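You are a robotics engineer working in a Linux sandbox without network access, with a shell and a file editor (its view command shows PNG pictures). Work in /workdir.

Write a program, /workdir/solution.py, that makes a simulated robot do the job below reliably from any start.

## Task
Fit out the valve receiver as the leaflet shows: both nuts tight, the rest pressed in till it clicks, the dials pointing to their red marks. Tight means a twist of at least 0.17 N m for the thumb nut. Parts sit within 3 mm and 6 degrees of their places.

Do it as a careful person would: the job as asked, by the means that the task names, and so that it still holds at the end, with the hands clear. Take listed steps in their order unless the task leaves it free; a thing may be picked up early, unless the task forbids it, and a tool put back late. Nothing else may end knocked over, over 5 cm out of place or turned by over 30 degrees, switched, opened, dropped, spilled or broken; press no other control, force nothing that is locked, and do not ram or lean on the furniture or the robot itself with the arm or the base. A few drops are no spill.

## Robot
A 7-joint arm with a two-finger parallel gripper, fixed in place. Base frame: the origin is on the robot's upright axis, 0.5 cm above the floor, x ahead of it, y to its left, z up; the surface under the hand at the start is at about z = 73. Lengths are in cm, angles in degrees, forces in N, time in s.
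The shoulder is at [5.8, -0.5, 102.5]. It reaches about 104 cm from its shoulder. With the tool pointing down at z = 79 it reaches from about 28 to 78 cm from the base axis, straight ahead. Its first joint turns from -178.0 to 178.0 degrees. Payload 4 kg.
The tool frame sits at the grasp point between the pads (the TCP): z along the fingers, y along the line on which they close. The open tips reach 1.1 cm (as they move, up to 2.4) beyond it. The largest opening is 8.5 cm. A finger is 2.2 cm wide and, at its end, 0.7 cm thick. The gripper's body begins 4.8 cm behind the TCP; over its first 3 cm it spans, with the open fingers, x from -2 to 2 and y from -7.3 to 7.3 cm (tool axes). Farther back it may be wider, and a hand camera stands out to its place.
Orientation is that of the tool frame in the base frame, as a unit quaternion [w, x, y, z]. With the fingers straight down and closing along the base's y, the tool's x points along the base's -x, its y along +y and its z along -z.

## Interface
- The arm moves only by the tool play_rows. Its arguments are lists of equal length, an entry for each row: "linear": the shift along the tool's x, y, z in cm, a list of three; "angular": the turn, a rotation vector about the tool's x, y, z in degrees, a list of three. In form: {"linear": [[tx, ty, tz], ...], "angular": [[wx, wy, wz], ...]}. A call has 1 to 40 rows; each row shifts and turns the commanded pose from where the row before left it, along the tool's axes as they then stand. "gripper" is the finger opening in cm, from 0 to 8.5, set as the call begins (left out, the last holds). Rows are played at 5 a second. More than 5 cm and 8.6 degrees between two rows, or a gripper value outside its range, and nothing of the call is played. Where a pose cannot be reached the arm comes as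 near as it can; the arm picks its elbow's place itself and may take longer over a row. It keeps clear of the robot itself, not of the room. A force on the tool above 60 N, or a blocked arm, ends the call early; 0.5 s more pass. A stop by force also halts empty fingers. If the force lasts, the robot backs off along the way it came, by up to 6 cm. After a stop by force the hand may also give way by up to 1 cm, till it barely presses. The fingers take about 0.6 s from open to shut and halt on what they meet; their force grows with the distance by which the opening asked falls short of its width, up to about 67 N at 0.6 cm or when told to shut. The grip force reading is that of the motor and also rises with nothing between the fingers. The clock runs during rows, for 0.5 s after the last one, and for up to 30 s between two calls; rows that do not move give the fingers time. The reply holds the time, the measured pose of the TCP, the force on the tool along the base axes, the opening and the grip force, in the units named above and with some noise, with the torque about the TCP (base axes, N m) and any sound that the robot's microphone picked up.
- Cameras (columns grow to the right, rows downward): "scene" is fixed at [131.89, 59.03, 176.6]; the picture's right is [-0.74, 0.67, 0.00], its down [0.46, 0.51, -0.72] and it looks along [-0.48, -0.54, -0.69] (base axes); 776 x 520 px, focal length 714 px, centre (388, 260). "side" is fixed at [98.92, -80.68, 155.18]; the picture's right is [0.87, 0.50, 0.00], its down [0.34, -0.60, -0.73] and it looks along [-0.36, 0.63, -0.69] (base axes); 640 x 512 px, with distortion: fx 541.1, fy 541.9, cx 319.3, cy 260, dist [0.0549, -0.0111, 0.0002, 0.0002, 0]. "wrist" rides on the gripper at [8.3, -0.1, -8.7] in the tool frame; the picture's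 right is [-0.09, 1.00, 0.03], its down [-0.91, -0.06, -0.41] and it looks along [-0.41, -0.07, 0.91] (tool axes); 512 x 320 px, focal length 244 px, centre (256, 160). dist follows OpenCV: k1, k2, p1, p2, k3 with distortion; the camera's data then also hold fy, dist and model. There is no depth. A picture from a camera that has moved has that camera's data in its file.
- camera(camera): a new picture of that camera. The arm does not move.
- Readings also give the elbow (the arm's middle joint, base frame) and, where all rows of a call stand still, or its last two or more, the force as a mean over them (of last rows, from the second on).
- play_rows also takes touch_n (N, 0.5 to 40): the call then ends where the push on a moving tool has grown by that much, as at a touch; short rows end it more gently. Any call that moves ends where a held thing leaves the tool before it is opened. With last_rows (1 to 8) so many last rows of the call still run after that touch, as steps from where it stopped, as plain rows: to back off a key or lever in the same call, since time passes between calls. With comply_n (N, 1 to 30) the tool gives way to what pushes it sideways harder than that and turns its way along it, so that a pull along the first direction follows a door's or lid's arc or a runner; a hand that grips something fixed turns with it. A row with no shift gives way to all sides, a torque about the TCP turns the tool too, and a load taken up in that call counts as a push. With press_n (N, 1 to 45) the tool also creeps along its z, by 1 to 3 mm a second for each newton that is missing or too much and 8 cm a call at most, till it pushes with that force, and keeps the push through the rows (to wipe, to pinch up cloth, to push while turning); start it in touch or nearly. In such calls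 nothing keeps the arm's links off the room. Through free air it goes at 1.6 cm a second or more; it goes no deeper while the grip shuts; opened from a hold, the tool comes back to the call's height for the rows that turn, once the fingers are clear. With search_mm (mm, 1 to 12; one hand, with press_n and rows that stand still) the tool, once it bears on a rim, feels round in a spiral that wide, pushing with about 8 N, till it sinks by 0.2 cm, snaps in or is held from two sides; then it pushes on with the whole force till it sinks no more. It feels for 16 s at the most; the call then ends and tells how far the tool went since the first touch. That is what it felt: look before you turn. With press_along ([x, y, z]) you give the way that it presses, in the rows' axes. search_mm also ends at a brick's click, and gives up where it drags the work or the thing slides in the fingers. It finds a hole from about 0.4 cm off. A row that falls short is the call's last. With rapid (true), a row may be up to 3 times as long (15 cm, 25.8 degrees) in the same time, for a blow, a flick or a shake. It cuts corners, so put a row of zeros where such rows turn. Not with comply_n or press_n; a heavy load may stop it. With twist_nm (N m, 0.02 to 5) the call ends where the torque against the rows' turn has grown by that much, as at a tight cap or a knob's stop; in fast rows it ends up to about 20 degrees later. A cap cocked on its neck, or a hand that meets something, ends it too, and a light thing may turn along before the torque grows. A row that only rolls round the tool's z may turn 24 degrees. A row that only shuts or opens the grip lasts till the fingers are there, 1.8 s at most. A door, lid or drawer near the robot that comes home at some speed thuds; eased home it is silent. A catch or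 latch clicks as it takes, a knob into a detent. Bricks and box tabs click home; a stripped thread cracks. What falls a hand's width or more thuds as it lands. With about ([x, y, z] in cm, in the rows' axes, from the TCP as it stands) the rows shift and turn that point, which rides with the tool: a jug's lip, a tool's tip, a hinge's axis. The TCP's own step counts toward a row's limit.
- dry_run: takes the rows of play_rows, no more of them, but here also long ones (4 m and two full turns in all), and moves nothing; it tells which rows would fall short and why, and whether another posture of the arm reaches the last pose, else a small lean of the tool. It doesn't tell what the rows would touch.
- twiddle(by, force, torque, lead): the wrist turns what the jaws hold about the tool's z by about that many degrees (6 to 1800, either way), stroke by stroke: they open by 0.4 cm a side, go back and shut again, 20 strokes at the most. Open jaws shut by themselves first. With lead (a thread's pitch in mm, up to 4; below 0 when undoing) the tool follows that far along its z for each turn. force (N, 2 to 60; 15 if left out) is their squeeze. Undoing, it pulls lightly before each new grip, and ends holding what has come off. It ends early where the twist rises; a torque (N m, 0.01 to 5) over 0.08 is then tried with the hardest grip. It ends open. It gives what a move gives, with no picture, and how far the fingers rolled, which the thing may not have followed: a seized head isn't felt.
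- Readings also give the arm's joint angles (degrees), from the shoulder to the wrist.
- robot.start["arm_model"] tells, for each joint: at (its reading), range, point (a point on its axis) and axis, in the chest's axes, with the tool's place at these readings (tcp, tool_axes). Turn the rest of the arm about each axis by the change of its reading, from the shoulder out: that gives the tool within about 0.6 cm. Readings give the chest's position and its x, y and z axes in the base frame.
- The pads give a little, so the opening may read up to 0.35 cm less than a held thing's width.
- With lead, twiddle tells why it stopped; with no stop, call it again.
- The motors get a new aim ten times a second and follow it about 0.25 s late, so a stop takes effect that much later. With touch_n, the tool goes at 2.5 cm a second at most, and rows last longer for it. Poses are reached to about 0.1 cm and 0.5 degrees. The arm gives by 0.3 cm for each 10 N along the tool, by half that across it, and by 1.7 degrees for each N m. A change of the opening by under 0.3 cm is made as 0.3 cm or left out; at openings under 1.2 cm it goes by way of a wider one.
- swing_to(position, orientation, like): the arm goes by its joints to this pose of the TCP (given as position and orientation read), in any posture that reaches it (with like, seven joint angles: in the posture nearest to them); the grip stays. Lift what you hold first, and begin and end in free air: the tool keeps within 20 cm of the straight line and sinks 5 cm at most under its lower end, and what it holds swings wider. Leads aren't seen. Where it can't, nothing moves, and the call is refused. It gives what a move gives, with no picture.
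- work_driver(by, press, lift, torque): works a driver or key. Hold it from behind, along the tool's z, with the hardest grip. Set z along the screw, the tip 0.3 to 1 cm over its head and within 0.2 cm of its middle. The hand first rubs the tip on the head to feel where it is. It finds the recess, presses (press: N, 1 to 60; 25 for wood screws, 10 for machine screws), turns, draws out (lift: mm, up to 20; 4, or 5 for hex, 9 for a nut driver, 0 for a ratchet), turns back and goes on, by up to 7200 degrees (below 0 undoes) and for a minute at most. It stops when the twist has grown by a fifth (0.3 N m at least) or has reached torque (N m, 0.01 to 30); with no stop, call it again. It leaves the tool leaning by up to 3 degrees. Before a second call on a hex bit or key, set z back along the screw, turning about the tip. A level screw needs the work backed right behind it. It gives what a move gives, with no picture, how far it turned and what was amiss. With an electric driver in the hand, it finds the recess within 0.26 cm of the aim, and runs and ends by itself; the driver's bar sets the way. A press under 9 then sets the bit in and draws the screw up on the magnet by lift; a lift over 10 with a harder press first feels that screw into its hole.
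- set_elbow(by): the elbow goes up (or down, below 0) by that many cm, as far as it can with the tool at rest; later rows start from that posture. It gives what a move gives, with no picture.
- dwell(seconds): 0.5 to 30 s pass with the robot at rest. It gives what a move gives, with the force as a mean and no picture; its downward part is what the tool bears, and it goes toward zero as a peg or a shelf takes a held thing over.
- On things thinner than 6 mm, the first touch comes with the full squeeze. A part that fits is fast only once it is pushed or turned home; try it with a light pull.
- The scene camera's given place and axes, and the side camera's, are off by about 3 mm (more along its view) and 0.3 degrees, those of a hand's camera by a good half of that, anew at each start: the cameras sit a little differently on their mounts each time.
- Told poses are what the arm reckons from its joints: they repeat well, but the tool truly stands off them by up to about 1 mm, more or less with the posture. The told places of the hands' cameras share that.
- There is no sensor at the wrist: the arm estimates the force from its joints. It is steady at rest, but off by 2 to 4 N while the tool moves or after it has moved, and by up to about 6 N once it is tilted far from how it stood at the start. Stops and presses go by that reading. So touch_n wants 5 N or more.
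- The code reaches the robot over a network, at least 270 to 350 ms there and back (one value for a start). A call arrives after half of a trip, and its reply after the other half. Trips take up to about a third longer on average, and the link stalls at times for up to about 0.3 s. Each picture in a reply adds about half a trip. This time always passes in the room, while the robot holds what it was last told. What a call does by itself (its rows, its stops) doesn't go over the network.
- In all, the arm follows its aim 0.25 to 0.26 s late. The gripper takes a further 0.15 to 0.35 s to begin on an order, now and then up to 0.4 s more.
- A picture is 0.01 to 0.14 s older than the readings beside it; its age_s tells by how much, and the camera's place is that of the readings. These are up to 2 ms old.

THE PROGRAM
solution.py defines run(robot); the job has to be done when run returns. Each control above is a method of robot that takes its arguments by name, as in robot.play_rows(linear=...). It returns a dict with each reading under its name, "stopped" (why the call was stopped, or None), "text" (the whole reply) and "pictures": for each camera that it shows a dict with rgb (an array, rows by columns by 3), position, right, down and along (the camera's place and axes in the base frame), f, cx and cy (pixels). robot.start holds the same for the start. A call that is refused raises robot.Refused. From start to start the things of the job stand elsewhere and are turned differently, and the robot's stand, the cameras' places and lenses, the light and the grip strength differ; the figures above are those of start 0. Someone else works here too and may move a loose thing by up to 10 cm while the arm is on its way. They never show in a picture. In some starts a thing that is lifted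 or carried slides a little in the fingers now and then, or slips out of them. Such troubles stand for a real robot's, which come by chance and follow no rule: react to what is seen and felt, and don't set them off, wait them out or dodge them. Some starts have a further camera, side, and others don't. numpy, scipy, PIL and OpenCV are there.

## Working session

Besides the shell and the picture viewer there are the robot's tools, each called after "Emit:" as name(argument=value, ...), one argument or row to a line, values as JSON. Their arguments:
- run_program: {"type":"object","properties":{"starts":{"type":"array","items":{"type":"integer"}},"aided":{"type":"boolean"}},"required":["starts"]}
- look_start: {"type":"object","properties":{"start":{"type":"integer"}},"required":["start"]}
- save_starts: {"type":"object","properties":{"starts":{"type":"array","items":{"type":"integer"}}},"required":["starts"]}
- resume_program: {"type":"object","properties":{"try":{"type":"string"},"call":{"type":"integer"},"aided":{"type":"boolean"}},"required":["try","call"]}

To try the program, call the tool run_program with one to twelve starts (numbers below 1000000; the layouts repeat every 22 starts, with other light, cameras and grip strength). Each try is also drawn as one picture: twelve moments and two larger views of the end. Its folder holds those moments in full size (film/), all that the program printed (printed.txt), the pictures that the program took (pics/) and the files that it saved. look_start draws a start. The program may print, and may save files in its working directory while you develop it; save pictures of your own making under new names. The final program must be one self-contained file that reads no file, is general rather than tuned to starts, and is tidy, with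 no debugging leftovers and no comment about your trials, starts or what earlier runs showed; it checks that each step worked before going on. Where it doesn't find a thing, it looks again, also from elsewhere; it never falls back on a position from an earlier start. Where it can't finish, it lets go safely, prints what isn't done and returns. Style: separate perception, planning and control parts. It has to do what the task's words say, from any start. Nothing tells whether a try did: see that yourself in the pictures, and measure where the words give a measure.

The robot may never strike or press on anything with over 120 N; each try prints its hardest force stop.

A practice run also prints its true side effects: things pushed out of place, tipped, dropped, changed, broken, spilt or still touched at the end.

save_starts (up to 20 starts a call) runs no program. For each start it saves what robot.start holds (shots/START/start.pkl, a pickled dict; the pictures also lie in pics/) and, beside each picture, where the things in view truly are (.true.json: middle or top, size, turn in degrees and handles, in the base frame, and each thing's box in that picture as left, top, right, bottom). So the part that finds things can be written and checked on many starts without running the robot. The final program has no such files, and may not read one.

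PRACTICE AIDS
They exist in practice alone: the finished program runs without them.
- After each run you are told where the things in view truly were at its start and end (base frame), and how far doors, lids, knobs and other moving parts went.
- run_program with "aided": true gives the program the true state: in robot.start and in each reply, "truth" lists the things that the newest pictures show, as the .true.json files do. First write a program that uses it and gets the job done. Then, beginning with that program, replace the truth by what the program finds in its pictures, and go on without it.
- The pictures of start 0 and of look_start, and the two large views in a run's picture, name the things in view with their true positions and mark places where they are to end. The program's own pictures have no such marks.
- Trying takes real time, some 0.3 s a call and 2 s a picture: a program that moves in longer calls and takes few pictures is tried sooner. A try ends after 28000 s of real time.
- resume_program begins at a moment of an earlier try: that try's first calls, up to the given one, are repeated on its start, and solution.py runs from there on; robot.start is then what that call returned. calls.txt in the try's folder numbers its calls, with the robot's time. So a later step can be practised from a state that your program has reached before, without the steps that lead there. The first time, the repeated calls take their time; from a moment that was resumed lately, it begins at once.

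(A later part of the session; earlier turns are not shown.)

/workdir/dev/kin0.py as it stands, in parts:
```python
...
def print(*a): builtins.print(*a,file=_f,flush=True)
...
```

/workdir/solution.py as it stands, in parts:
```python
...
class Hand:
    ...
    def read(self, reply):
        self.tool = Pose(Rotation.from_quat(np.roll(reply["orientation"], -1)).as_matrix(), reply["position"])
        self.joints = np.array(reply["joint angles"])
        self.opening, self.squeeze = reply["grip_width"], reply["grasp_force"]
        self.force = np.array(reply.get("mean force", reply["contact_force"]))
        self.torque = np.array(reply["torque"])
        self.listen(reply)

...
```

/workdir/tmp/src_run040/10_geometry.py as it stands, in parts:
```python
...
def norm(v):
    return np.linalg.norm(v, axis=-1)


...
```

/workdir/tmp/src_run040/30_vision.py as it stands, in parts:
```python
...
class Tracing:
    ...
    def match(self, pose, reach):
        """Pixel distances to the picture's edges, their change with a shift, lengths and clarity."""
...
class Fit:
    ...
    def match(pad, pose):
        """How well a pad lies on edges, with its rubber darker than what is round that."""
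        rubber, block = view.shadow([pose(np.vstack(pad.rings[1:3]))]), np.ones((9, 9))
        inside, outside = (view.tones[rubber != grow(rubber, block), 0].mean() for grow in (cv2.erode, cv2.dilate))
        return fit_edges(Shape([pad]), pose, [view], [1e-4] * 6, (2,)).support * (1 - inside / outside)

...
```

View /workdir/tmp/a.png

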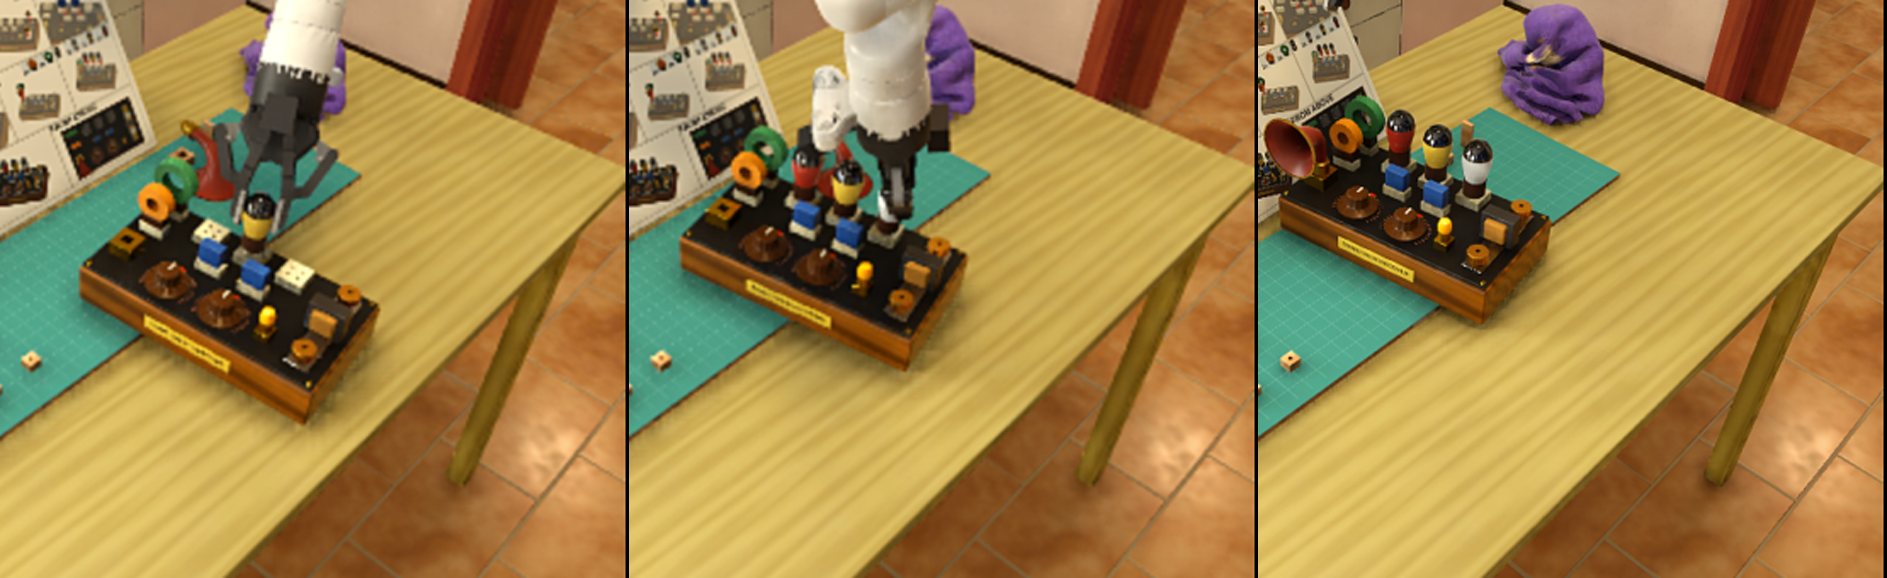

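```bash
cd /workdir && cat > dev/liftstat.py <<'E'
"""rise of the hand in the lift after each missed poke / failed press"""
import glob,re,numpy as np
np.set_printoptions(precision=2,suppress=True,linewidth=200)
P=re.compile(r"^   \. (\d+) (\S+) (\w+) (\{.*?\}) p (\[.*?\]) F (\[.*?\]) T (\[.*?\]) g (\S+) (\S+) q (\[.*?\])(.*)")
rises=[];pull=[]
for f in sorted(glob.glob('runs/*/log.txt')):
    last=None;flag=None;part=''
    for i,l in enumerate(open(f)):
        if l.startswith('== '):part=l[:30].strip()
        if l.startswith('seen') or l.startswith('noclick'):flag=l[:4]
        m=P.match(l)
        if not m:continue
        p,F=np.array(eval(m[5])),np.array(eval(m[6]))
        if flag and last is not None:
            d=np.linalg.norm(eval(m[4]).get('d',[0]));rises.append((f,i,part,flag,d,p[2]-last[2],F[2],np.hypot(*p[:2])))
        if F[2]<-9 and 'transformer' not in part:pull.append((f[5:-8],i,part,m[3],m[4][:50],p,F))
        flag=None;last=p
a=np.array([r[4:] for r in rises]);print(len(a))
for d in (1.6,3):
    s=a[abs(a[:,0]-d)<.05];print(d,len(s),'rise pct',np.percentile(s[:,1],[0,1,5,25,50,100]),'Fz',np.percentile(s[:,2],[0,1,5,50,95,100]))
for r in rises:
    if r[4]-r[5]>0.9 or r[6]<-6:print(r[0][5:-8],*r[1:4],np.array(r[4:]))
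print(len(pull));seen=set()
for r in pull:
    if (r[0],r[2]) not in seen and len(seen)<25:seen.add((r[0],r[2]));print(*r)
E
python dev/liftstat.py
```

```text
700
1.6 442 rise pct [-0.09  0.19  0.35  0.52  0.62  1.64] Fz [-10.7   -4.56  -3.2   -0.8    1.5    3.9 ]
3 52 rise pct [1.85 2.19 2.58 2.76 2.82 3.14] Fz [-15.6   -9.84  -4.    -1.7    0.41   1.7 ]
010_start29 1121 == orange coil attempt 1 call nocl [  3.     2.67 -15.6   41.92]
023_start28 228 == silver valve attempt 1 call seen [ 1.6   0.68 -0.4  60.6 ]
023_start28 237 == silver valve attempt 1 call seen [ 1.6   0.62 -1.2  60.48]
023_start37 225 == silver valve attempt 2 call seen [ 1.6   0.42 -1.6  72.18]
024_start71 727 == condenser attempt 2 call 51 seen [ 1.6   0.54 -1.4  66.17]
024_start71 736 == condenser attempt 2 call 51 seen [ 1.6   0.54 -0.2  66.08]
024_start71 745 == condenser attempt 2 call 51 seen [ 1.6   0.52 -1.5  66.01]
024_start71 808 == condenser attempt 1 call 56 seen [ 1.59  0.4  -0.9  69.87]
024_start71 817 == condenser attempt 1 call 56 seen [ 1.6   0.41 -2.   69.87]
024_start72 79 == transformer attempt 1 call seen [ 1.6   0.22 -6.9  66.21]
024_start72 940 == orange coil attempt 2 call seen [ 1.6   0.68 -1.5  62.3 ]
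024_start72 949 == orange coil attempt 2 call seen [ 1.6   0.64 -1.5  62.01]
024_start72 958 == orange coil attempt 2 call seen [ 1.6   0.6  -3.9  62.53]
024_start72 967 == orange coil attempt 2 call seen [ 1.6   0.56 -1.4  62.23]
024_start72 976 == orange coil attempt 2 call seen [ 1.6   0.53 -1.4  62.47]
024_start72 985 == orange coil attempt 2 call seen [ 1.6   0.58 -3.3  62.66]
024_start72 1109 == gold valve attempt 1 call 7 seen [ 1.6   0.6  -2.3  60.83]
024_start72 1118 == gold valve attempt 1 call 7 seen [ 1.6   0.57 -2.9  60.8 ]
024_start72 1218 == red valve attempt 2 call 81 seen [  1.6    0.01 -10.7   61.77]
024_start72 1227 == red valve attempt 2 call 81 seen [ 1.6   0.48 -4.1  61.46]
024_start74 160 == thumb nut attempt 1 call 83 seen [ 1.6   0.59 -1.7  67.26]
024_start74 529 == condenser attempt 2 call 35 seen [ 1.6   0.57  0.   65.49]
024_start74 666 == dial attempt 1 call 452 t 1 seen [ 1.6   0.52 -0.8  71.53]
024_start74 1204 == silver valve attempt 1 call seen [ 1.6   0.62  0.7  63.93]
024_start76 689 == condenser attempt 2 call 48 seen [ 1.6   0.69 -2.1  57.83]
024_start76 995 == orange coil attempt 2 call seen [ 1.6   0.68 -0.3  59.69]
024_start76 1015 == orange coil attempt 2 call seen [ 1.6   0.62  0.6  59.57]
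024_start76 1024 == orange coil attempt 2 call seen [ 1.6   0.69  0.   59.49]
024_start76 1033 == orange coil attempt 2 call seen [ 1.6   0.65 -0.7  59.77]
024_start77 654 == condenser attempt 2 call 46 seen [ 1.6   0.68 -3.1  64.94]
024_start77 663 == condenser attempt 2 call 46 seen [ 1.61  0.52 -2.9  65.07]
024_start77 672 == condenser attempt 2 call 46 seen [ 1.6   0.69 -0.9  64.87]
024_start77 681 == condenser attempt 2 call 46 seen [ 1.6   0.62 -2.3  65.  ]
024_start77 811 == condenser attempt 3 call 55 seen [ 1.61  0.62 -1.4  70.37]
024_start77 820 == condenser attempt 3 call 55 seen [ 1.6   0.56 -1.3  70.33]
024_start77 884 == dial attempt 1 call 603 t 1 seen [ 1.6   0.61 -2.2  61.29]
024_start77 951 == dial attempt 1 call 645 t 1 seen [ 1.6   0.61 -0.4  68.61]
024_start77 960 == dial attempt 1 call 645 t 1 seen [ 1.6   0.55 -1.5  68.62]
024_start77 1324 == silver valve attempt 1 call seen [ 1.6   0.35 -1.5  73.69]
024_start77 1383 == horn attempt 1 call 924 t 2 seen [ 1.6   0.63 -3.8  55.09]
024_start81 600 == condenser attempt 2 call 41 seen [ 1.6   0.62  0.4  63.83]
024_start81 669 == condenser attempt 1 call 45 seen [ 1.6   0.6   0.7  68.79]
024_start81 728 == dial attempt 1 call 496 t 1 seen [ 1.6   0.59 -0.9  60.81]
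024_start81 878 == pilot light attempt 1 call seen [ 1.6   0.54  1.5  70.06]
024_start81 1307 == silver valve attempt 2 call seen [ 1.6   0.5   1.1  72.63]
024_start82 577 == condenser attempt 2 call 41 seen [ 1.6   0.56  0.8  75.74]
024_start82 865 == pilot light attempt 2 call seen [ 1.6   0.69  1.3  66.15]
024_start82 1026 == gold valve attempt 1 call 6 seen [ 1.6   0.6   1.5  73.26]
024_start82 1035 == gold valve attempt 1 call 6 seen [ 1.6   0.53  1.5  73.14]
024_start82 1044 == gold valve attempt 1 call 6 seen [ 1.6   0.6   0.5  73.24]
024_start82 1053 == gold valve attempt 1 call 6 seen [ 1.59  0.59 -0.5  73.36]
024_start82 1062 == gold valve attempt 1 call 6 seen [ 1.6   0.63  3.2  73.16]
024_start82 1071 == gold valve attempt 1 call 6 seen [ 1.6   0.5   2.   73.51]
024_start82 1080 == gold valve attempt 1 call 6 seen [ 1.6   0.6   0.3  73.42]
024_start82 1089 == gold valve attempt 1 call 6 seen [ 1.6   0.53  1.3  73.3 ]
024_start82 1098 == gold valve attempt 1 call 6 seen [ 1.6   0.62  0.5  73.58]
024_start82 1107 == gold valve attempt 1 call 6 seen [ 1.6   0.55  1.5  73.57]
024_start82 1116 == gold valve attempt 1 call 6 seen [ 1.6   0.51  1.3  73.55]
024_start82 1125 == gold valve attempt 1 call 6 seen [ 1.6   0.54  1.3  73.61]
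024_start82 1153 == gold valve attempt 1 call 6 seen [ 1.6   0.62  1.9  73.37]
024_start82 1162 == gold valve attempt 1 call 6 seen [ 1.6   0.49  1.   73.31]
024_start82 1171 == gold valve attempt 1 call 6 seen [ 1.6   0.53 -0.1  73.25]
024_start82 1180 == gold valve attempt 1 call 6 seen [ 1.6   0.52  0.9  73.36]
024_start82 1189 == gold valve attempt 1 call 6 seen [ 1.6   0.47 -0.7  73.42]
024_start82 1198 == gold valve attempt 1 call 6 seen [ 1.6   0.53  0.   73.33]
024_start82 1207 == gold valve attempt 1 call 6 seen [ 1.6   0.61  0.3  73.49]
024_start82 1216 == gold valve attempt 1 call 6 seen [ 1.6   0.52  1.3  73.36]
024_start82 1225 == gold valve attempt 1 call 6 seen [ 1.6   0.43 -0.4  73.42]
024_start82 1234 == gold valve attempt 1 call 6 seen [ 1.6   0.48  0.7  73.56]
024_start82 1243 == gold valve attempt 1 call 6 seen [ 1.6   0.6   1.4  73.37]
024_start82 1252 == gold valve attempt 1 call 6 seen [ 1.6   0.67  1.5  73.63]
024_start82 1314 == gold valve attempt 2 call 8 seen [ 1.6   0.37 -1.1  73.52]
024_start82 1327 == gold valve attempt 2 call 8 seen [ 1.6   0.56  0.   73.43]
024_start82 1336 == gold valve attempt 2 call 8 seen [ 1.6   0.4  -0.4  73.42]
024_start82 1411 == red valve attempt 1 call 88 seen [ 1.6   0.62  0.4  65.22]
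024_start82 1554 == silver valve attempt 2 call seen [ 1.6   0.55  0.4  67.66]
024_start84 637 == condenser attempt 2 call 44 seen [ 1.6   0.66  1.1  67.31]
024_start84 791 == dial attempt 1 call 537 t 1 seen [ 1.6   0.56  1.9  71.72]
024_start85 629 == dial attempt 1 call 443 t 1 seen [ 1.6   0.58 -1.1  62.97]
024_start85 849 == pilot light attempt 3 call seen [ 1.6   0.5  -0.6  65.84]
024_start85 947 == orange coil attempt 2 call seen [ 1.6   0.33 -1.4  66.95]
024_start85 1058 == green coil attempt 2 call 6 seen [ 1.6   0.44 -2.4  70.86]
024_start85 1067 == green coil attempt 2 call 6 seen [ 1.6   0.48 -1.9  70.73]
024_start85 1076 == green coil attempt 2 call 6 seen [ 1.6   0.52 -1.5  70.75]
024_start85 1085 == green coil attempt 2 call 6 seen [ 1.6   0.47 -2.5  70.73]
024_start85 1094 == green coil attempt 2 call 6 seen [ 1.6   0.54 -1.4  70.72]
024_start85 1103 == green coil attempt 2 call 6 seen [ 1.6   0.43 -2.2  70.64]
024_start85 1112 == green coil attempt 2 call 6 seen [ 1.6   0.43 -2.   70.96]
024_start85 1121 == green coil attempt 2 call 6 seen [ 1.6   0.47 -2.1  70.93]
024_start85 1130 == green coil attempt 2 call 6 seen [ 1.6   0.42 -1.6  70.49]
024_start85 1561 == red valve attempt 1 call 12 seen [ 1.6   0.38 -1.6  71.8 ]
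024_start86 571 == condenser attempt 1 call 42 seen [ 1.6   0.17 -0.3  76.41]
024_start86 580 == condenser attempt 1 call 42 seen [ 1.6   0.3  -1.5  76.39]
024_start86 589 == condenser attempt 1 call 42 seen [ 1.6   0.26 -0.5  76.61]
024_start86 704 == condenser attempt 2 call 48 seen [ 1.59  0.35 -0.2  74.99]
024_start86 713 == condenser attempt 2 call 48 seen [ 1.6   0.33 -2.3  74.85]
024_start86 722 == condenser attempt 2 call 48 seen [ 1.6   0.35 -1.6  75.29]
024_start86 731 == condenser attempt 2 call 48 seen [ 1.6   0.33 -2.2  75.  ]
024_start86 740 == condenser attempt 2 call 48 seen [ 1.6   0.38 -0.6  75.19]
024_start86 749 == condenser attempt 2 call 48 seen [ 1.6  0.2 -1.1 75.3]
024_start86 1014 == orange coil attempt 1 call seen [ 1.6   0.29 -2.4  79.77]
024_start86 1305 == silver valve attempt 1 call seen [ 1.6   0.59  0.   72.27]
024_start86 1314 == silver valve attempt 1 call seen [ 1.6   0.6   0.3  72.29]
024_start87 716 == condenser attempt 5 call 59 seen [ 1.6   0.63 -0.4  62.66]
024_start87 1201 == orange coil attempt 1 call seen [ 1.6   0.65 -0.5  64.62]
024_start87 1525 == horn attempt 1 call 1338 t seen [ 1.6   0.56 -1.2  69.77]
027_start87 71 == condenser attempt 1 call 17 seen [ 1.6   0.53 -0.6  62.58]
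027_start87 80 == condenser attempt 1 call 17 seen [ 1.6   0.43  0.3  62.61]
027_start87 89 == condenser attempt 1 call 17 seen [ 1.6   0.56 -0.2  62.8 ]
028_start100 173 == thumb nut attempt 1 call 10 seen [ 1.6   0.55 -0.4  71.96]
028_start100 182 == thumb nut attempt 1 call 10 seen [ 1.6   0.49  0.   72.07]
028_start101 705 == condenser attempt 4 call 48 seen [ 1.6   0.29 -2.5  70.79]
028_start101 714 == condenser attempt 4 call 48 seen [ 1.6   0.35 -2.3  70.66]
028_start101 974 == pilot light attempt 2 call seen [ 1.6   0.23 -2.4  73.46]
028_start101 1064 == orange coil attempt 2 call seen [ 1.6   0.59 -1.9  57.39]
028_start101 1184 == gold valve attempt 1 call 7 seen [ 1.6   0.63  2.5  68.69]
028_start101 1245 == red valve attempt 1 call 82 seen [ 1.59  0.61 -0.4  63.81]
028_start101 1263 == red valve attempt 1 call 82 seen [ 1.6   0.62 -0.5  63.65]
028_start101 1272 == red valve attempt 1 call 82 seen [ 1.6   0.68  1.2  63.77]
028_start101 1299 == red valve attempt 1 call 82 seen [ 1.6   0.63  0.5  63.64]
028_start101 1308 == red valve attempt 1 call 82 seen [ 1.6   0.7   1.8  63.73]
028_start101 1317 == red valve attempt 1 call 82 seen [ 1.6   0.6   1.5  63.73]
028_start101 1326 == red valve attempt 1 call 82 seen [ 1.6   0.64 -0.6  63.69]
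028_start101 1335 == red valve attempt 1 call 82 seen [ 1.6   0.67  0.1  63.77]
028_start101 1344 == red valve attempt 1 call 82 seen [ 1.6   0.65  2.4  63.63]
028_start101 1370 == red valve attempt 1 call 82 seen [ 1.6   0.61  0.1  63.55]
028_start101 1379 == red valve attempt 1 call 82 seen [ 1.6   0.63 -0.4  63.82]
028_start101 1397 == red valve attempt 1 call 82 seen [ 1.6   0.51 -0.4  63.71]
028_start101 1406 == red valve attempt 1 call 82 seen [ 1.6   0.63  0.6  63.58]
028_start101 1415 == red valve attempt 1 call 82 seen [ 1.6   0.64  0.4  63.97]
028_start101 1424 == red valve attempt 1 call 82 seen [ 1.6   0.49 -1.9  63.69]
028_start101 1433 == red valve attempt 1 call 82 seen [ 1.6   0.68  0.9  63.77]
028_start101 1442 == red valve attempt 1 call 82 seen [ 1.6   0.5  -2.2  63.86]
028_start101 1451 == red valve attempt 1 call 82 seen [ 1.6   0.6  -0.6  63.98]
028_start101 1460 == red valve attempt 1 call 82 seen [ 1.6   0.61  0.2  63.75]
028_start101 1541 == red valve attempt 2 call 96 seen [ 1.6   0.67  0.   63.57]
028_start101 1577 == red valve attempt 2 call 96 seen [ 1.6   0.62  1.5  63.38]
028_start101 1586 == red valve attempt 2 call 96 seen [ 1.6   0.66 -0.3  63.42]
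028_start101 1608 == red valve attempt 2 call 96 seen [ 1.6   0.68 -0.5  63.55]
028_start101 1617 == red valve attempt 2 call 96 seen [ 1.6   0.59 -0.2  63.71]
028_start101 1635 == red valve attempt 2 call 96 seen [ 1.6   0.69  1.2  63.57]
028_start101 1661 == red valve attempt 2 call 96 seen [ 1.6   0.47 -2.1  63.11]
028_start101 1670 == red valve attempt 2 call 96 seen [ 1.6   0.44 -2.   62.11]
028_start101 1679 == red valve attempt 2 call 96 seen [ 1.6   0.5  -1.1  62.14]
028_start101 1688 == red valve attempt 2 call 96 seen [ 1.6   0.55 -1.7  62.06]
028_start101 1697 == red valve attempt 2 call 96 seen [ 1.6   0.61 -1.3  62.11]
028_start101 1706 == red valve attempt 2 call 96 seen [ 1.6   0.37 -1.4  61.98]
028_start101 1715 == red valve attempt 2 call 96 seen [ 1.6   0.46 -1.9  62.11]
028_start101 1724 == red valve attempt 2 call 96 seen [ 1.59  0.41 -1.3  62.01]
028_start101 1733 == red valve attempt 2 call 96 seen [ 1.6   0.57 -0.3  62.14]
028_start101 1742 == red valve attempt 2 call 96 seen [ 1.6  -0.09 -0.9  62.06]
028_start102 619 == condenser attempt 2 call 40 seen [ 1.6   0.56 -0.8  66.48]
028_start102 997 == green coil attempt 1 call 6 seen [ 1.6   0.39 -0.9  74.89]
028_start102 1158 == red valve attempt 1 call 76 seen [ 1.6   0.66  0.9  68.45]
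028_start102 1167 == red valve attempt 1 call 76 seen [ 1.6   0.55  0.3  68.47]
028_start102 1176 == red valve attempt 1 call 76 seen [ 1.6   0.55 -0.2  68.34]
028_start102 1185 == red valve attempt 1 call 76 seen [ 1.6   0.57  0.   68.34]
028_start102 1194 == red valve attempt 1 call 76 seen [ 1.6   0.55  0.6  68.31]
028_start102 1203 == red valve attempt 1 call 76 seen [ 1.6   0.52  0.9  68.17]
028_start102 1212 == red valve attempt 1 call 76 seen [ 1.6   0.53  0.3  68.3 ]
028_start102 1221 == red valve attempt 1 call 76 seen [ 1.6   0.64 -0.2  68.43]
028_start102 1230 == red valve attempt 1 call 76 seen [ 1.6   0.5   1.2  68.62]
028_start102 1239 == red valve attempt 1 call 76 seen [ 1.6   0.61 -0.2  68.61]
028_start102 1248 == red valve attempt 1 call 76 seen [ 1.6   0.54  1.4  68.57]
028_start102 1257 == red valve attempt 1 call 76 seen [ 1.6   0.62  1.4  68.67]
028_start102 1286 == red valve attempt 1 call 76 seen [ 1.61  0.59 -1.2  68.66]
028_start102 1295 == red valve attempt 1 call 76 seen [ 1.6   0.52 -1.1  68.52]
028_start102 1304 == red valve attempt 1 call 76 seen [ 1.6   0.46  0.   68.44]
028_start102 1313 == red valve attempt 1 call 76 seen [ 1.6   0.43 -0.5  68.45]
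028_start102 1322 == red valve attempt 1 call 76 seen [ 1.6   0.52  0.8  68.46]
028_start108 512 == condenser attempt 2 call 36 seen [ 1.6   0.41  1.2  77.2 ]
028_start108 781 == pilot light attempt 2 call seen [ 1.6   0.53  1.9  79.27]
028_start108 938 == gold valve attempt 1 call 6 seen [ 1.6   0.49  1.5  73.9 ]
028_start108 947 == gold valve attempt 1 call 6 seen [ 1.6   0.55  0.7  73.67]
028_start108 1054 == red valve attempt 2 call 71 seen [ 1.6   0.51  1.1  75.7 ]
028_start108 1127 == silver valve attempt 1 call seen [ 1.6   0.48 -1.8  72.03]
028_start88 446 == thumb nut attempt 1 call 32 seen [ 1.6   0.14 -1.   86.33]
028_start88 1440 == orange coil attempt 7 call seen [ 1.6   0.66 -2.1  63.08]
028_start88 1505 == gold valve attempt 1 call 1 seen [ 1.6   0.35 -0.7  72.82]
028_start89 522 == condenser attempt 2 call 35 seen [ 1.6   0.68 -2.6  58.18]
028_start89 531 == condenser attempt 2 call 35 seen [ 1.6   0.57 -3.7  58.04]
028_start89 540 == condenser attempt 2 call 35 seen [ 1.6   0.67 -3.2  58.35]
028_start89 549 == condenser attempt 2 call 35 seen [ 1.6   0.63 -3.8  58.21]
028_start89 558 == condenser attempt 2 call 35 seen [ 1.6   0.59 -2.7  58.28]
028_start89 567 == condenser attempt 2 call 35 seen [ 1.6   0.62 -2.8  58.43]
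028_start89 576 == condenser attempt 2 call 35 seen [ 1.6   0.62 -2.3  58.42]
028_start89 587 == condenser attempt 2 call 35 seen [ 1.6   0.58 -3.   58.53]
028_start89 596 == condenser attempt 2 call 35 seen [ 1.6   0.6  -2.1  58.12]
028_start89 605 == condenser attempt 2 call 35 seen [ 1.6   0.64 -3.   58.67]
028_start89 614 == condenser attempt 2 call 35 seen [ 1.6   0.68 -3.2  58.44]
028_start89 623 == condenser attempt 2 call 35 seen [ 1.6   0.62 -4.1  58.59]
028_start89 650 == condenser attempt 2 call 35 seen [ 1.6   0.53 -3.   58.62]
028_start89 659 == condenser attempt 2 call 35 seen [ 1.6   0.55 -3.5  58.44]
028_start89 668 == condenser attempt 2 call 35 seen [ 1.6   0.62 -5.1  58.79]
028_start89 677 == condenser attempt 2 call 35 seen [ 1.6   0.66 -2.9  58.64]
028_start89 686 == condenser attempt 2 call 35 seen [ 1.6   0.55 -1.8  58.89]
028_start89 695 == condenser attempt 2 call 35 seen [ 1.6   0.52 -3.9  58.8 ]
028_start89 713 == condenser attempt 2 call 35 seen [ 1.6   0.67 -2.6  58.8 ]
028_start89 722 == condenser attempt 2 call 35 seen [ 1.6   0.53 -2.5  58.83]
028_start89 731 == condenser attempt 2 call 35 seen [ 1.6   0.65 -4.6  59.  ]
028_start89 740 == condenser attempt 2 call 35 seen [ 1.6   0.56 -3.4  58.63]
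028_start89 749 == condenser attempt 2 call 35 seen [ 1.6   0.52 -2.3  59.09]
028_start89 807 == condenser attempt 3 call 51 seen [ 1.6   0.46 -2.4  58.73]
028_start89 1247 == pilot light attempt 2 call seen [ 1.6   0.38 -1.3  67.77]
028_start89 1256 == pilot light attempt 2 call seen [ 1.6   0.65 -1.7  67.91]
028_start89 1265 == pilot light attempt 2 call seen [ 1.6   0.59 -1.7  67.88]
028_start89 1274 == pilot light attempt 2 call seen [ 1.6   0.6  -0.4  67.95]
028_start89 1283 == pilot light attempt 2 call seen [ 1.6   0.47 -2.7  67.99]
028_start89 1292 == pilot light attempt 2 call seen [ 1.6   0.65 -0.9  68.03]
028_start89 1301 == pilot light attempt 2 call seen [ 1.6   0.65 -1.1  67.97]
028_start89 1310 == pilot light attempt 2 call seen [ 1.6   0.45 -1.6  67.78]
028_start89 1319 == pilot light attempt 2 call seen [ 1.6   0.66 -1.4  68.11]
028_start89 1328 == pilot light attempt 2 call seen [ 1.59  0.49 -1.4  68.01]
028_start89 1337 == pilot light attempt 2 call seen [ 1.6   0.5  -1.5  68.01]
028_start89 1346 == pilot light attempt 2 call seen [ 1.6   0.55 -1.6  67.86]
028_start90 697 == condenser attempt 2 call 50 seen [ 1.6   0.47 -2.5  68.78]
028_start90 706 == condenser attempt 2 call 50 seen [ 1.59  0.46 -3.   68.63]
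028_start90 1017 == orange coil attempt 1 call seen [ 1.6   0.51 -3.4  60.55]
028_start90 1289 == horn attempt 1 call 884 t 1 seen [ 1.6   0.57 -2.4  59.72]
028_start90 1298 == horn attempt 1 call 884 t 1 seen [ 1.6   0.64 -2.7  59.77]
028_start91 591 == condenser attempt 2 call 42 seen [ 1.6   0.68  0.7  64.66]
028_start91 912 == pilot light attempt 2 call seen [ 1.6   0.45  0.5  75.73]
028_start91 921 == pilot light attempt 2 call seen [ 1.6   0.58 -0.7  75.73]
028_start91 1375 == orange coil attempt 15 call seen [ 2.99  1.85  0.8  74.16]
028_start91 1398 == orange coil attempt 15 call seen [ 1.6   0.51  1.3  71.99]
028_start91 1407 == orange coil attempt 15 call seen [ 1.6   0.64  0.2  71.61]
028_start91 1596 == gold valve attempt 1 call 1 seen [ 1.6   0.67  0.   63.29]
028_start92 422 == thumb nut attempt 2 call 28 seen [ 1.6   0.39 -1.5  67.64]
028_start92 805 == condenser attempt 4 call 56 seen [ 1.6   0.41  1.9  76.03]
028_start92 1056 == pilot light attempt 2 call seen [ 1.6   0.56  0.7  70.46]
028_start92 1065 == pilot light attempt 2 call seen [ 1.6   0.52  1.9  70.98]
028_start92 1162 == orange coil attempt 2 call seen [ 1.6   0.36  0.9  83.2 ]
028_start92 1343 == red valve attempt 1 call 89 seen [ 1.61  0.4   1.1  77.54]
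028_start92 1352 == red valve attempt 1 call 89 seen [ 1.6   0.5   1.3  77.53]
028_start95 613 == condenser attempt 4 call 42 seen [ 1.59  0.46 -0.9  70.65]
028_start97 705 == condenser attempt 2 call 51 seen [ 1.59  0.57 -0.7  69.33]
028_start97 804 == condenser attempt 2 call 57 seen [ 1.59  0.44 -0.3  74.32]
028_start97 1370 == silver valve attempt 1 call seen [ 1.6   0.56 -2.2  66.57]
028_start97 1379 == silver valve attempt 1 call seen [ 1.6   0.51 -1.3  66.27]
028_start97 1388 == silver valve attempt 1 call seen [ 1.59  0.54 -1.3  66.34]
028_start97 1397 == silver valve attempt 1 call seen [ 1.6   0.64 -1.9  66.36]
028_start97 1406 == silver valve attempt 1 call seen [ 1.6   0.47 -2.1  66.65]
028_start97 1415 == silver valve attempt 1 call seen [ 1.6   0.54 -2.9  66.51]
028_start97 1424 == silver valve attempt 1 call seen [ 1.6   0.45 -1.6  66.65]
028_start97 1433 == silver valve attempt 1 call seen [ 1.6   0.46 -2.6  66.3 ]
028_start97 1442 == silver valve attempt 1 call seen [ 1.6   0.54 -2.4  66.65]
028_start97 1451 == silver valve attempt 1 call seen [ 1.6   0.46 -1.3  66.66]
028_start97 1460 == silver valve attempt 1 call seen [ 1.6   0.42 -1.5  66.57]
028_start97 1469 == silver valve attempt 1 call seen [ 1.6   0.56 -1.9  66.59]
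032_start54 226 == green coil attempt 1 call 1 seen [ 1.6   0.67 -0.2  58.01]
032_start57 210 == orange coil attempt 2 call seen [ 1.6   0.6   1.7  68.38]
032_start59 94 == green coil attempt 1 call 5 seen [ 1.6   0.67 -1.7  57.41]
032_start59 240 == orange coil attempt 6 call seen [ 1.6   0.67 -1.4  56.97]
032_start61 123 == orange coil attempt 2 call seen [ 1.6   0.19 -0.6  79.15]
032_start62 222 == green coil attempt 1 call 1 seen [ 1.6   0.49  1.3  74.84]
032_start66 116 == orange coil attempt 2 call seen [ 1.6   0.53 -1.   65.76]
032_start69 160 == orange coil attempt 2 call seen [ 1.6   0.3  -0.5  74.24]
032_start69 210 == orange coil attempt 3 call seen [ 1.6   0.66 -1.6  59.87]
032_start69 219 == orange coil attempt 3 call seen [ 1.6   0.59 -0.9  60.15]
037_start323 255 == orange coil attempt 10 call seen [ 1.6   0.31 -0.6  80.52]
038_start132017 81 == condenser attempt 1 call 46 seen [ 1.6   0.43 -0.6  71.21]
038_start132017 226 == pilot light attempt 1 call seen [ 1.6   0.67 -2.   60.14]
038_start132017 235 == pilot light attempt 1 call seen [ 1.6   0.63 -1.3  59.91]
038_start132017 337 == pilot light attempt 2 call seen [ 1.6   0.63 -1.7  61.68]
038_start132017 355 == pilot light attempt 2 call seen [ 1.6   0.61 -1.2  61.52]
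038_start310 178 == condenser attempt 1 call 10 seen [ 1.6   0.68  1.4  74.15]
038_start314 459 == pilot light attempt 6 call seen [ 1.6   0.62  0.   69.62]
038_start323 208 == condenser attempt 3 call 12 seen [ 1.6   0.46 -0.5  70.05]
038_start345 120 == condenser attempt 2 call 73 seen [ 1.6   0.6  -2.   65.14]
038_start400 118 == condenser attempt 2 call 72 seen [ 1.6   0.57 -0.1  76.48]
038_start400 293 == pilot light attempt 2 call seen [ 1.6   0.69  3.   70.07]
038_start405 209 == condenser attempt 2 call 13 seen [ 1.6   0.41 -0.2  74.66]
038_start405 274 == pilot light attempt 1 call seen [ 1.6   0.33 -0.6  77.29]
038_start405 283 == pilot light attempt 1 call seen [ 1.6   0.59 -2.   77.25]
038_start405 292 == pilot light attempt 1 call seen [ 1.6   0.35 -0.4  77.15]
038_start405 384 == pilot light attempt 2 call seen [ 1.6   0.23 -0.6  77.97]
039_start345 175 == condenser attempt 1 call 10 seen [ 1.59  0.38 -1.6  70.18]
039_start401 366 == orange coil attempt 2 call seen [ 1.6   0.69 -1.9  59.37]
039_start406 118 == condenser attempt 2 call 70 seen [ 1.6   0.63  0.4  58.67]
039_start407 245 == condenser attempt 2 call 16 seen [ 1.6   0.48  0.8  72.34]
039_start408 282 == pilot light attempt 2 call seen [ 1.6   0.5  -1.1  67.44]
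039_start408 291 == pilot light attempt 2 call seen [ 1.6   0.64 -0.9  67.62]
039_start408 300 == pilot light attempt 2 call seen [ 1.6   0.54 -1.2  67.36]
039_start408 309 == pilot light attempt 2 call seen [ 1.6   0.53 -0.8  67.53]
039_start408 318 == pilot light attempt 2 call seen [ 1.6   0.51 -0.9  67.38]
039_start408 327 == pilot light attempt 2 call seen [ 1.59  0.54 -1.3  67.58]
039_start408 336 == pilot light attempt 2 call seen [ 1.59  0.62 -1.   67.63]
039_start408 345 == pilot light attempt 2 call seen [ 1.6   0.39 -0.4  67.55]
039_start409 87 == condenser attempt 1 call 47 seen [ 1.6   0.45 -1.1  66.15]
039_start409 96 == condenser attempt 1 call 47 seen [ 1.6   0.41 -3.   65.83]
039_start409 234 == condenser attempt 2 call 13 seen [ 1.6   0.5   0.4  71.16]
039_start409 416 == orange coil attempt 2 call seen [ 1.6   0.66 -3.1  58.13]
039_start410 356 == orange coil attempt 1 call seen [ 1.6   0.46 -1.9  74.24]
039_start411 114 == condenser attempt 2 call 68 seen [ 1.59  0.69  0.3  64.76]
039_start411 123 == condenser attempt 2 call 68 seen [ 1.6   0.63 -0.4  64.64]
2
010_start29 1121 == orange coil attempt 1 call play_ {'n': 7, 'd': [-2.36, -0.0, -1.85]} [40.06 12.34 84.66] [  2.7  -0.5 -15.6]
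024_start72 1218 == red valve attempt 2 call 81 play_ {'n': 3, 'd': [-0.65, -0.01, -1.46]} [46.79 40.32 87.62] [  4.2   3.9 -10.7]
```

```bash
cd /workdir && cmp solution.py tmp/solution_040.py && echo IDENTICAL && python -c "import ast;ast.parse(open('solution.py').read());print('parses')" && wc -l solution.py && grep -n "open(\|np.load\|pickle\|imwrite\|truth" solution.py | head
```

```text
IDENTICAL
parses
2792 solution.py
```

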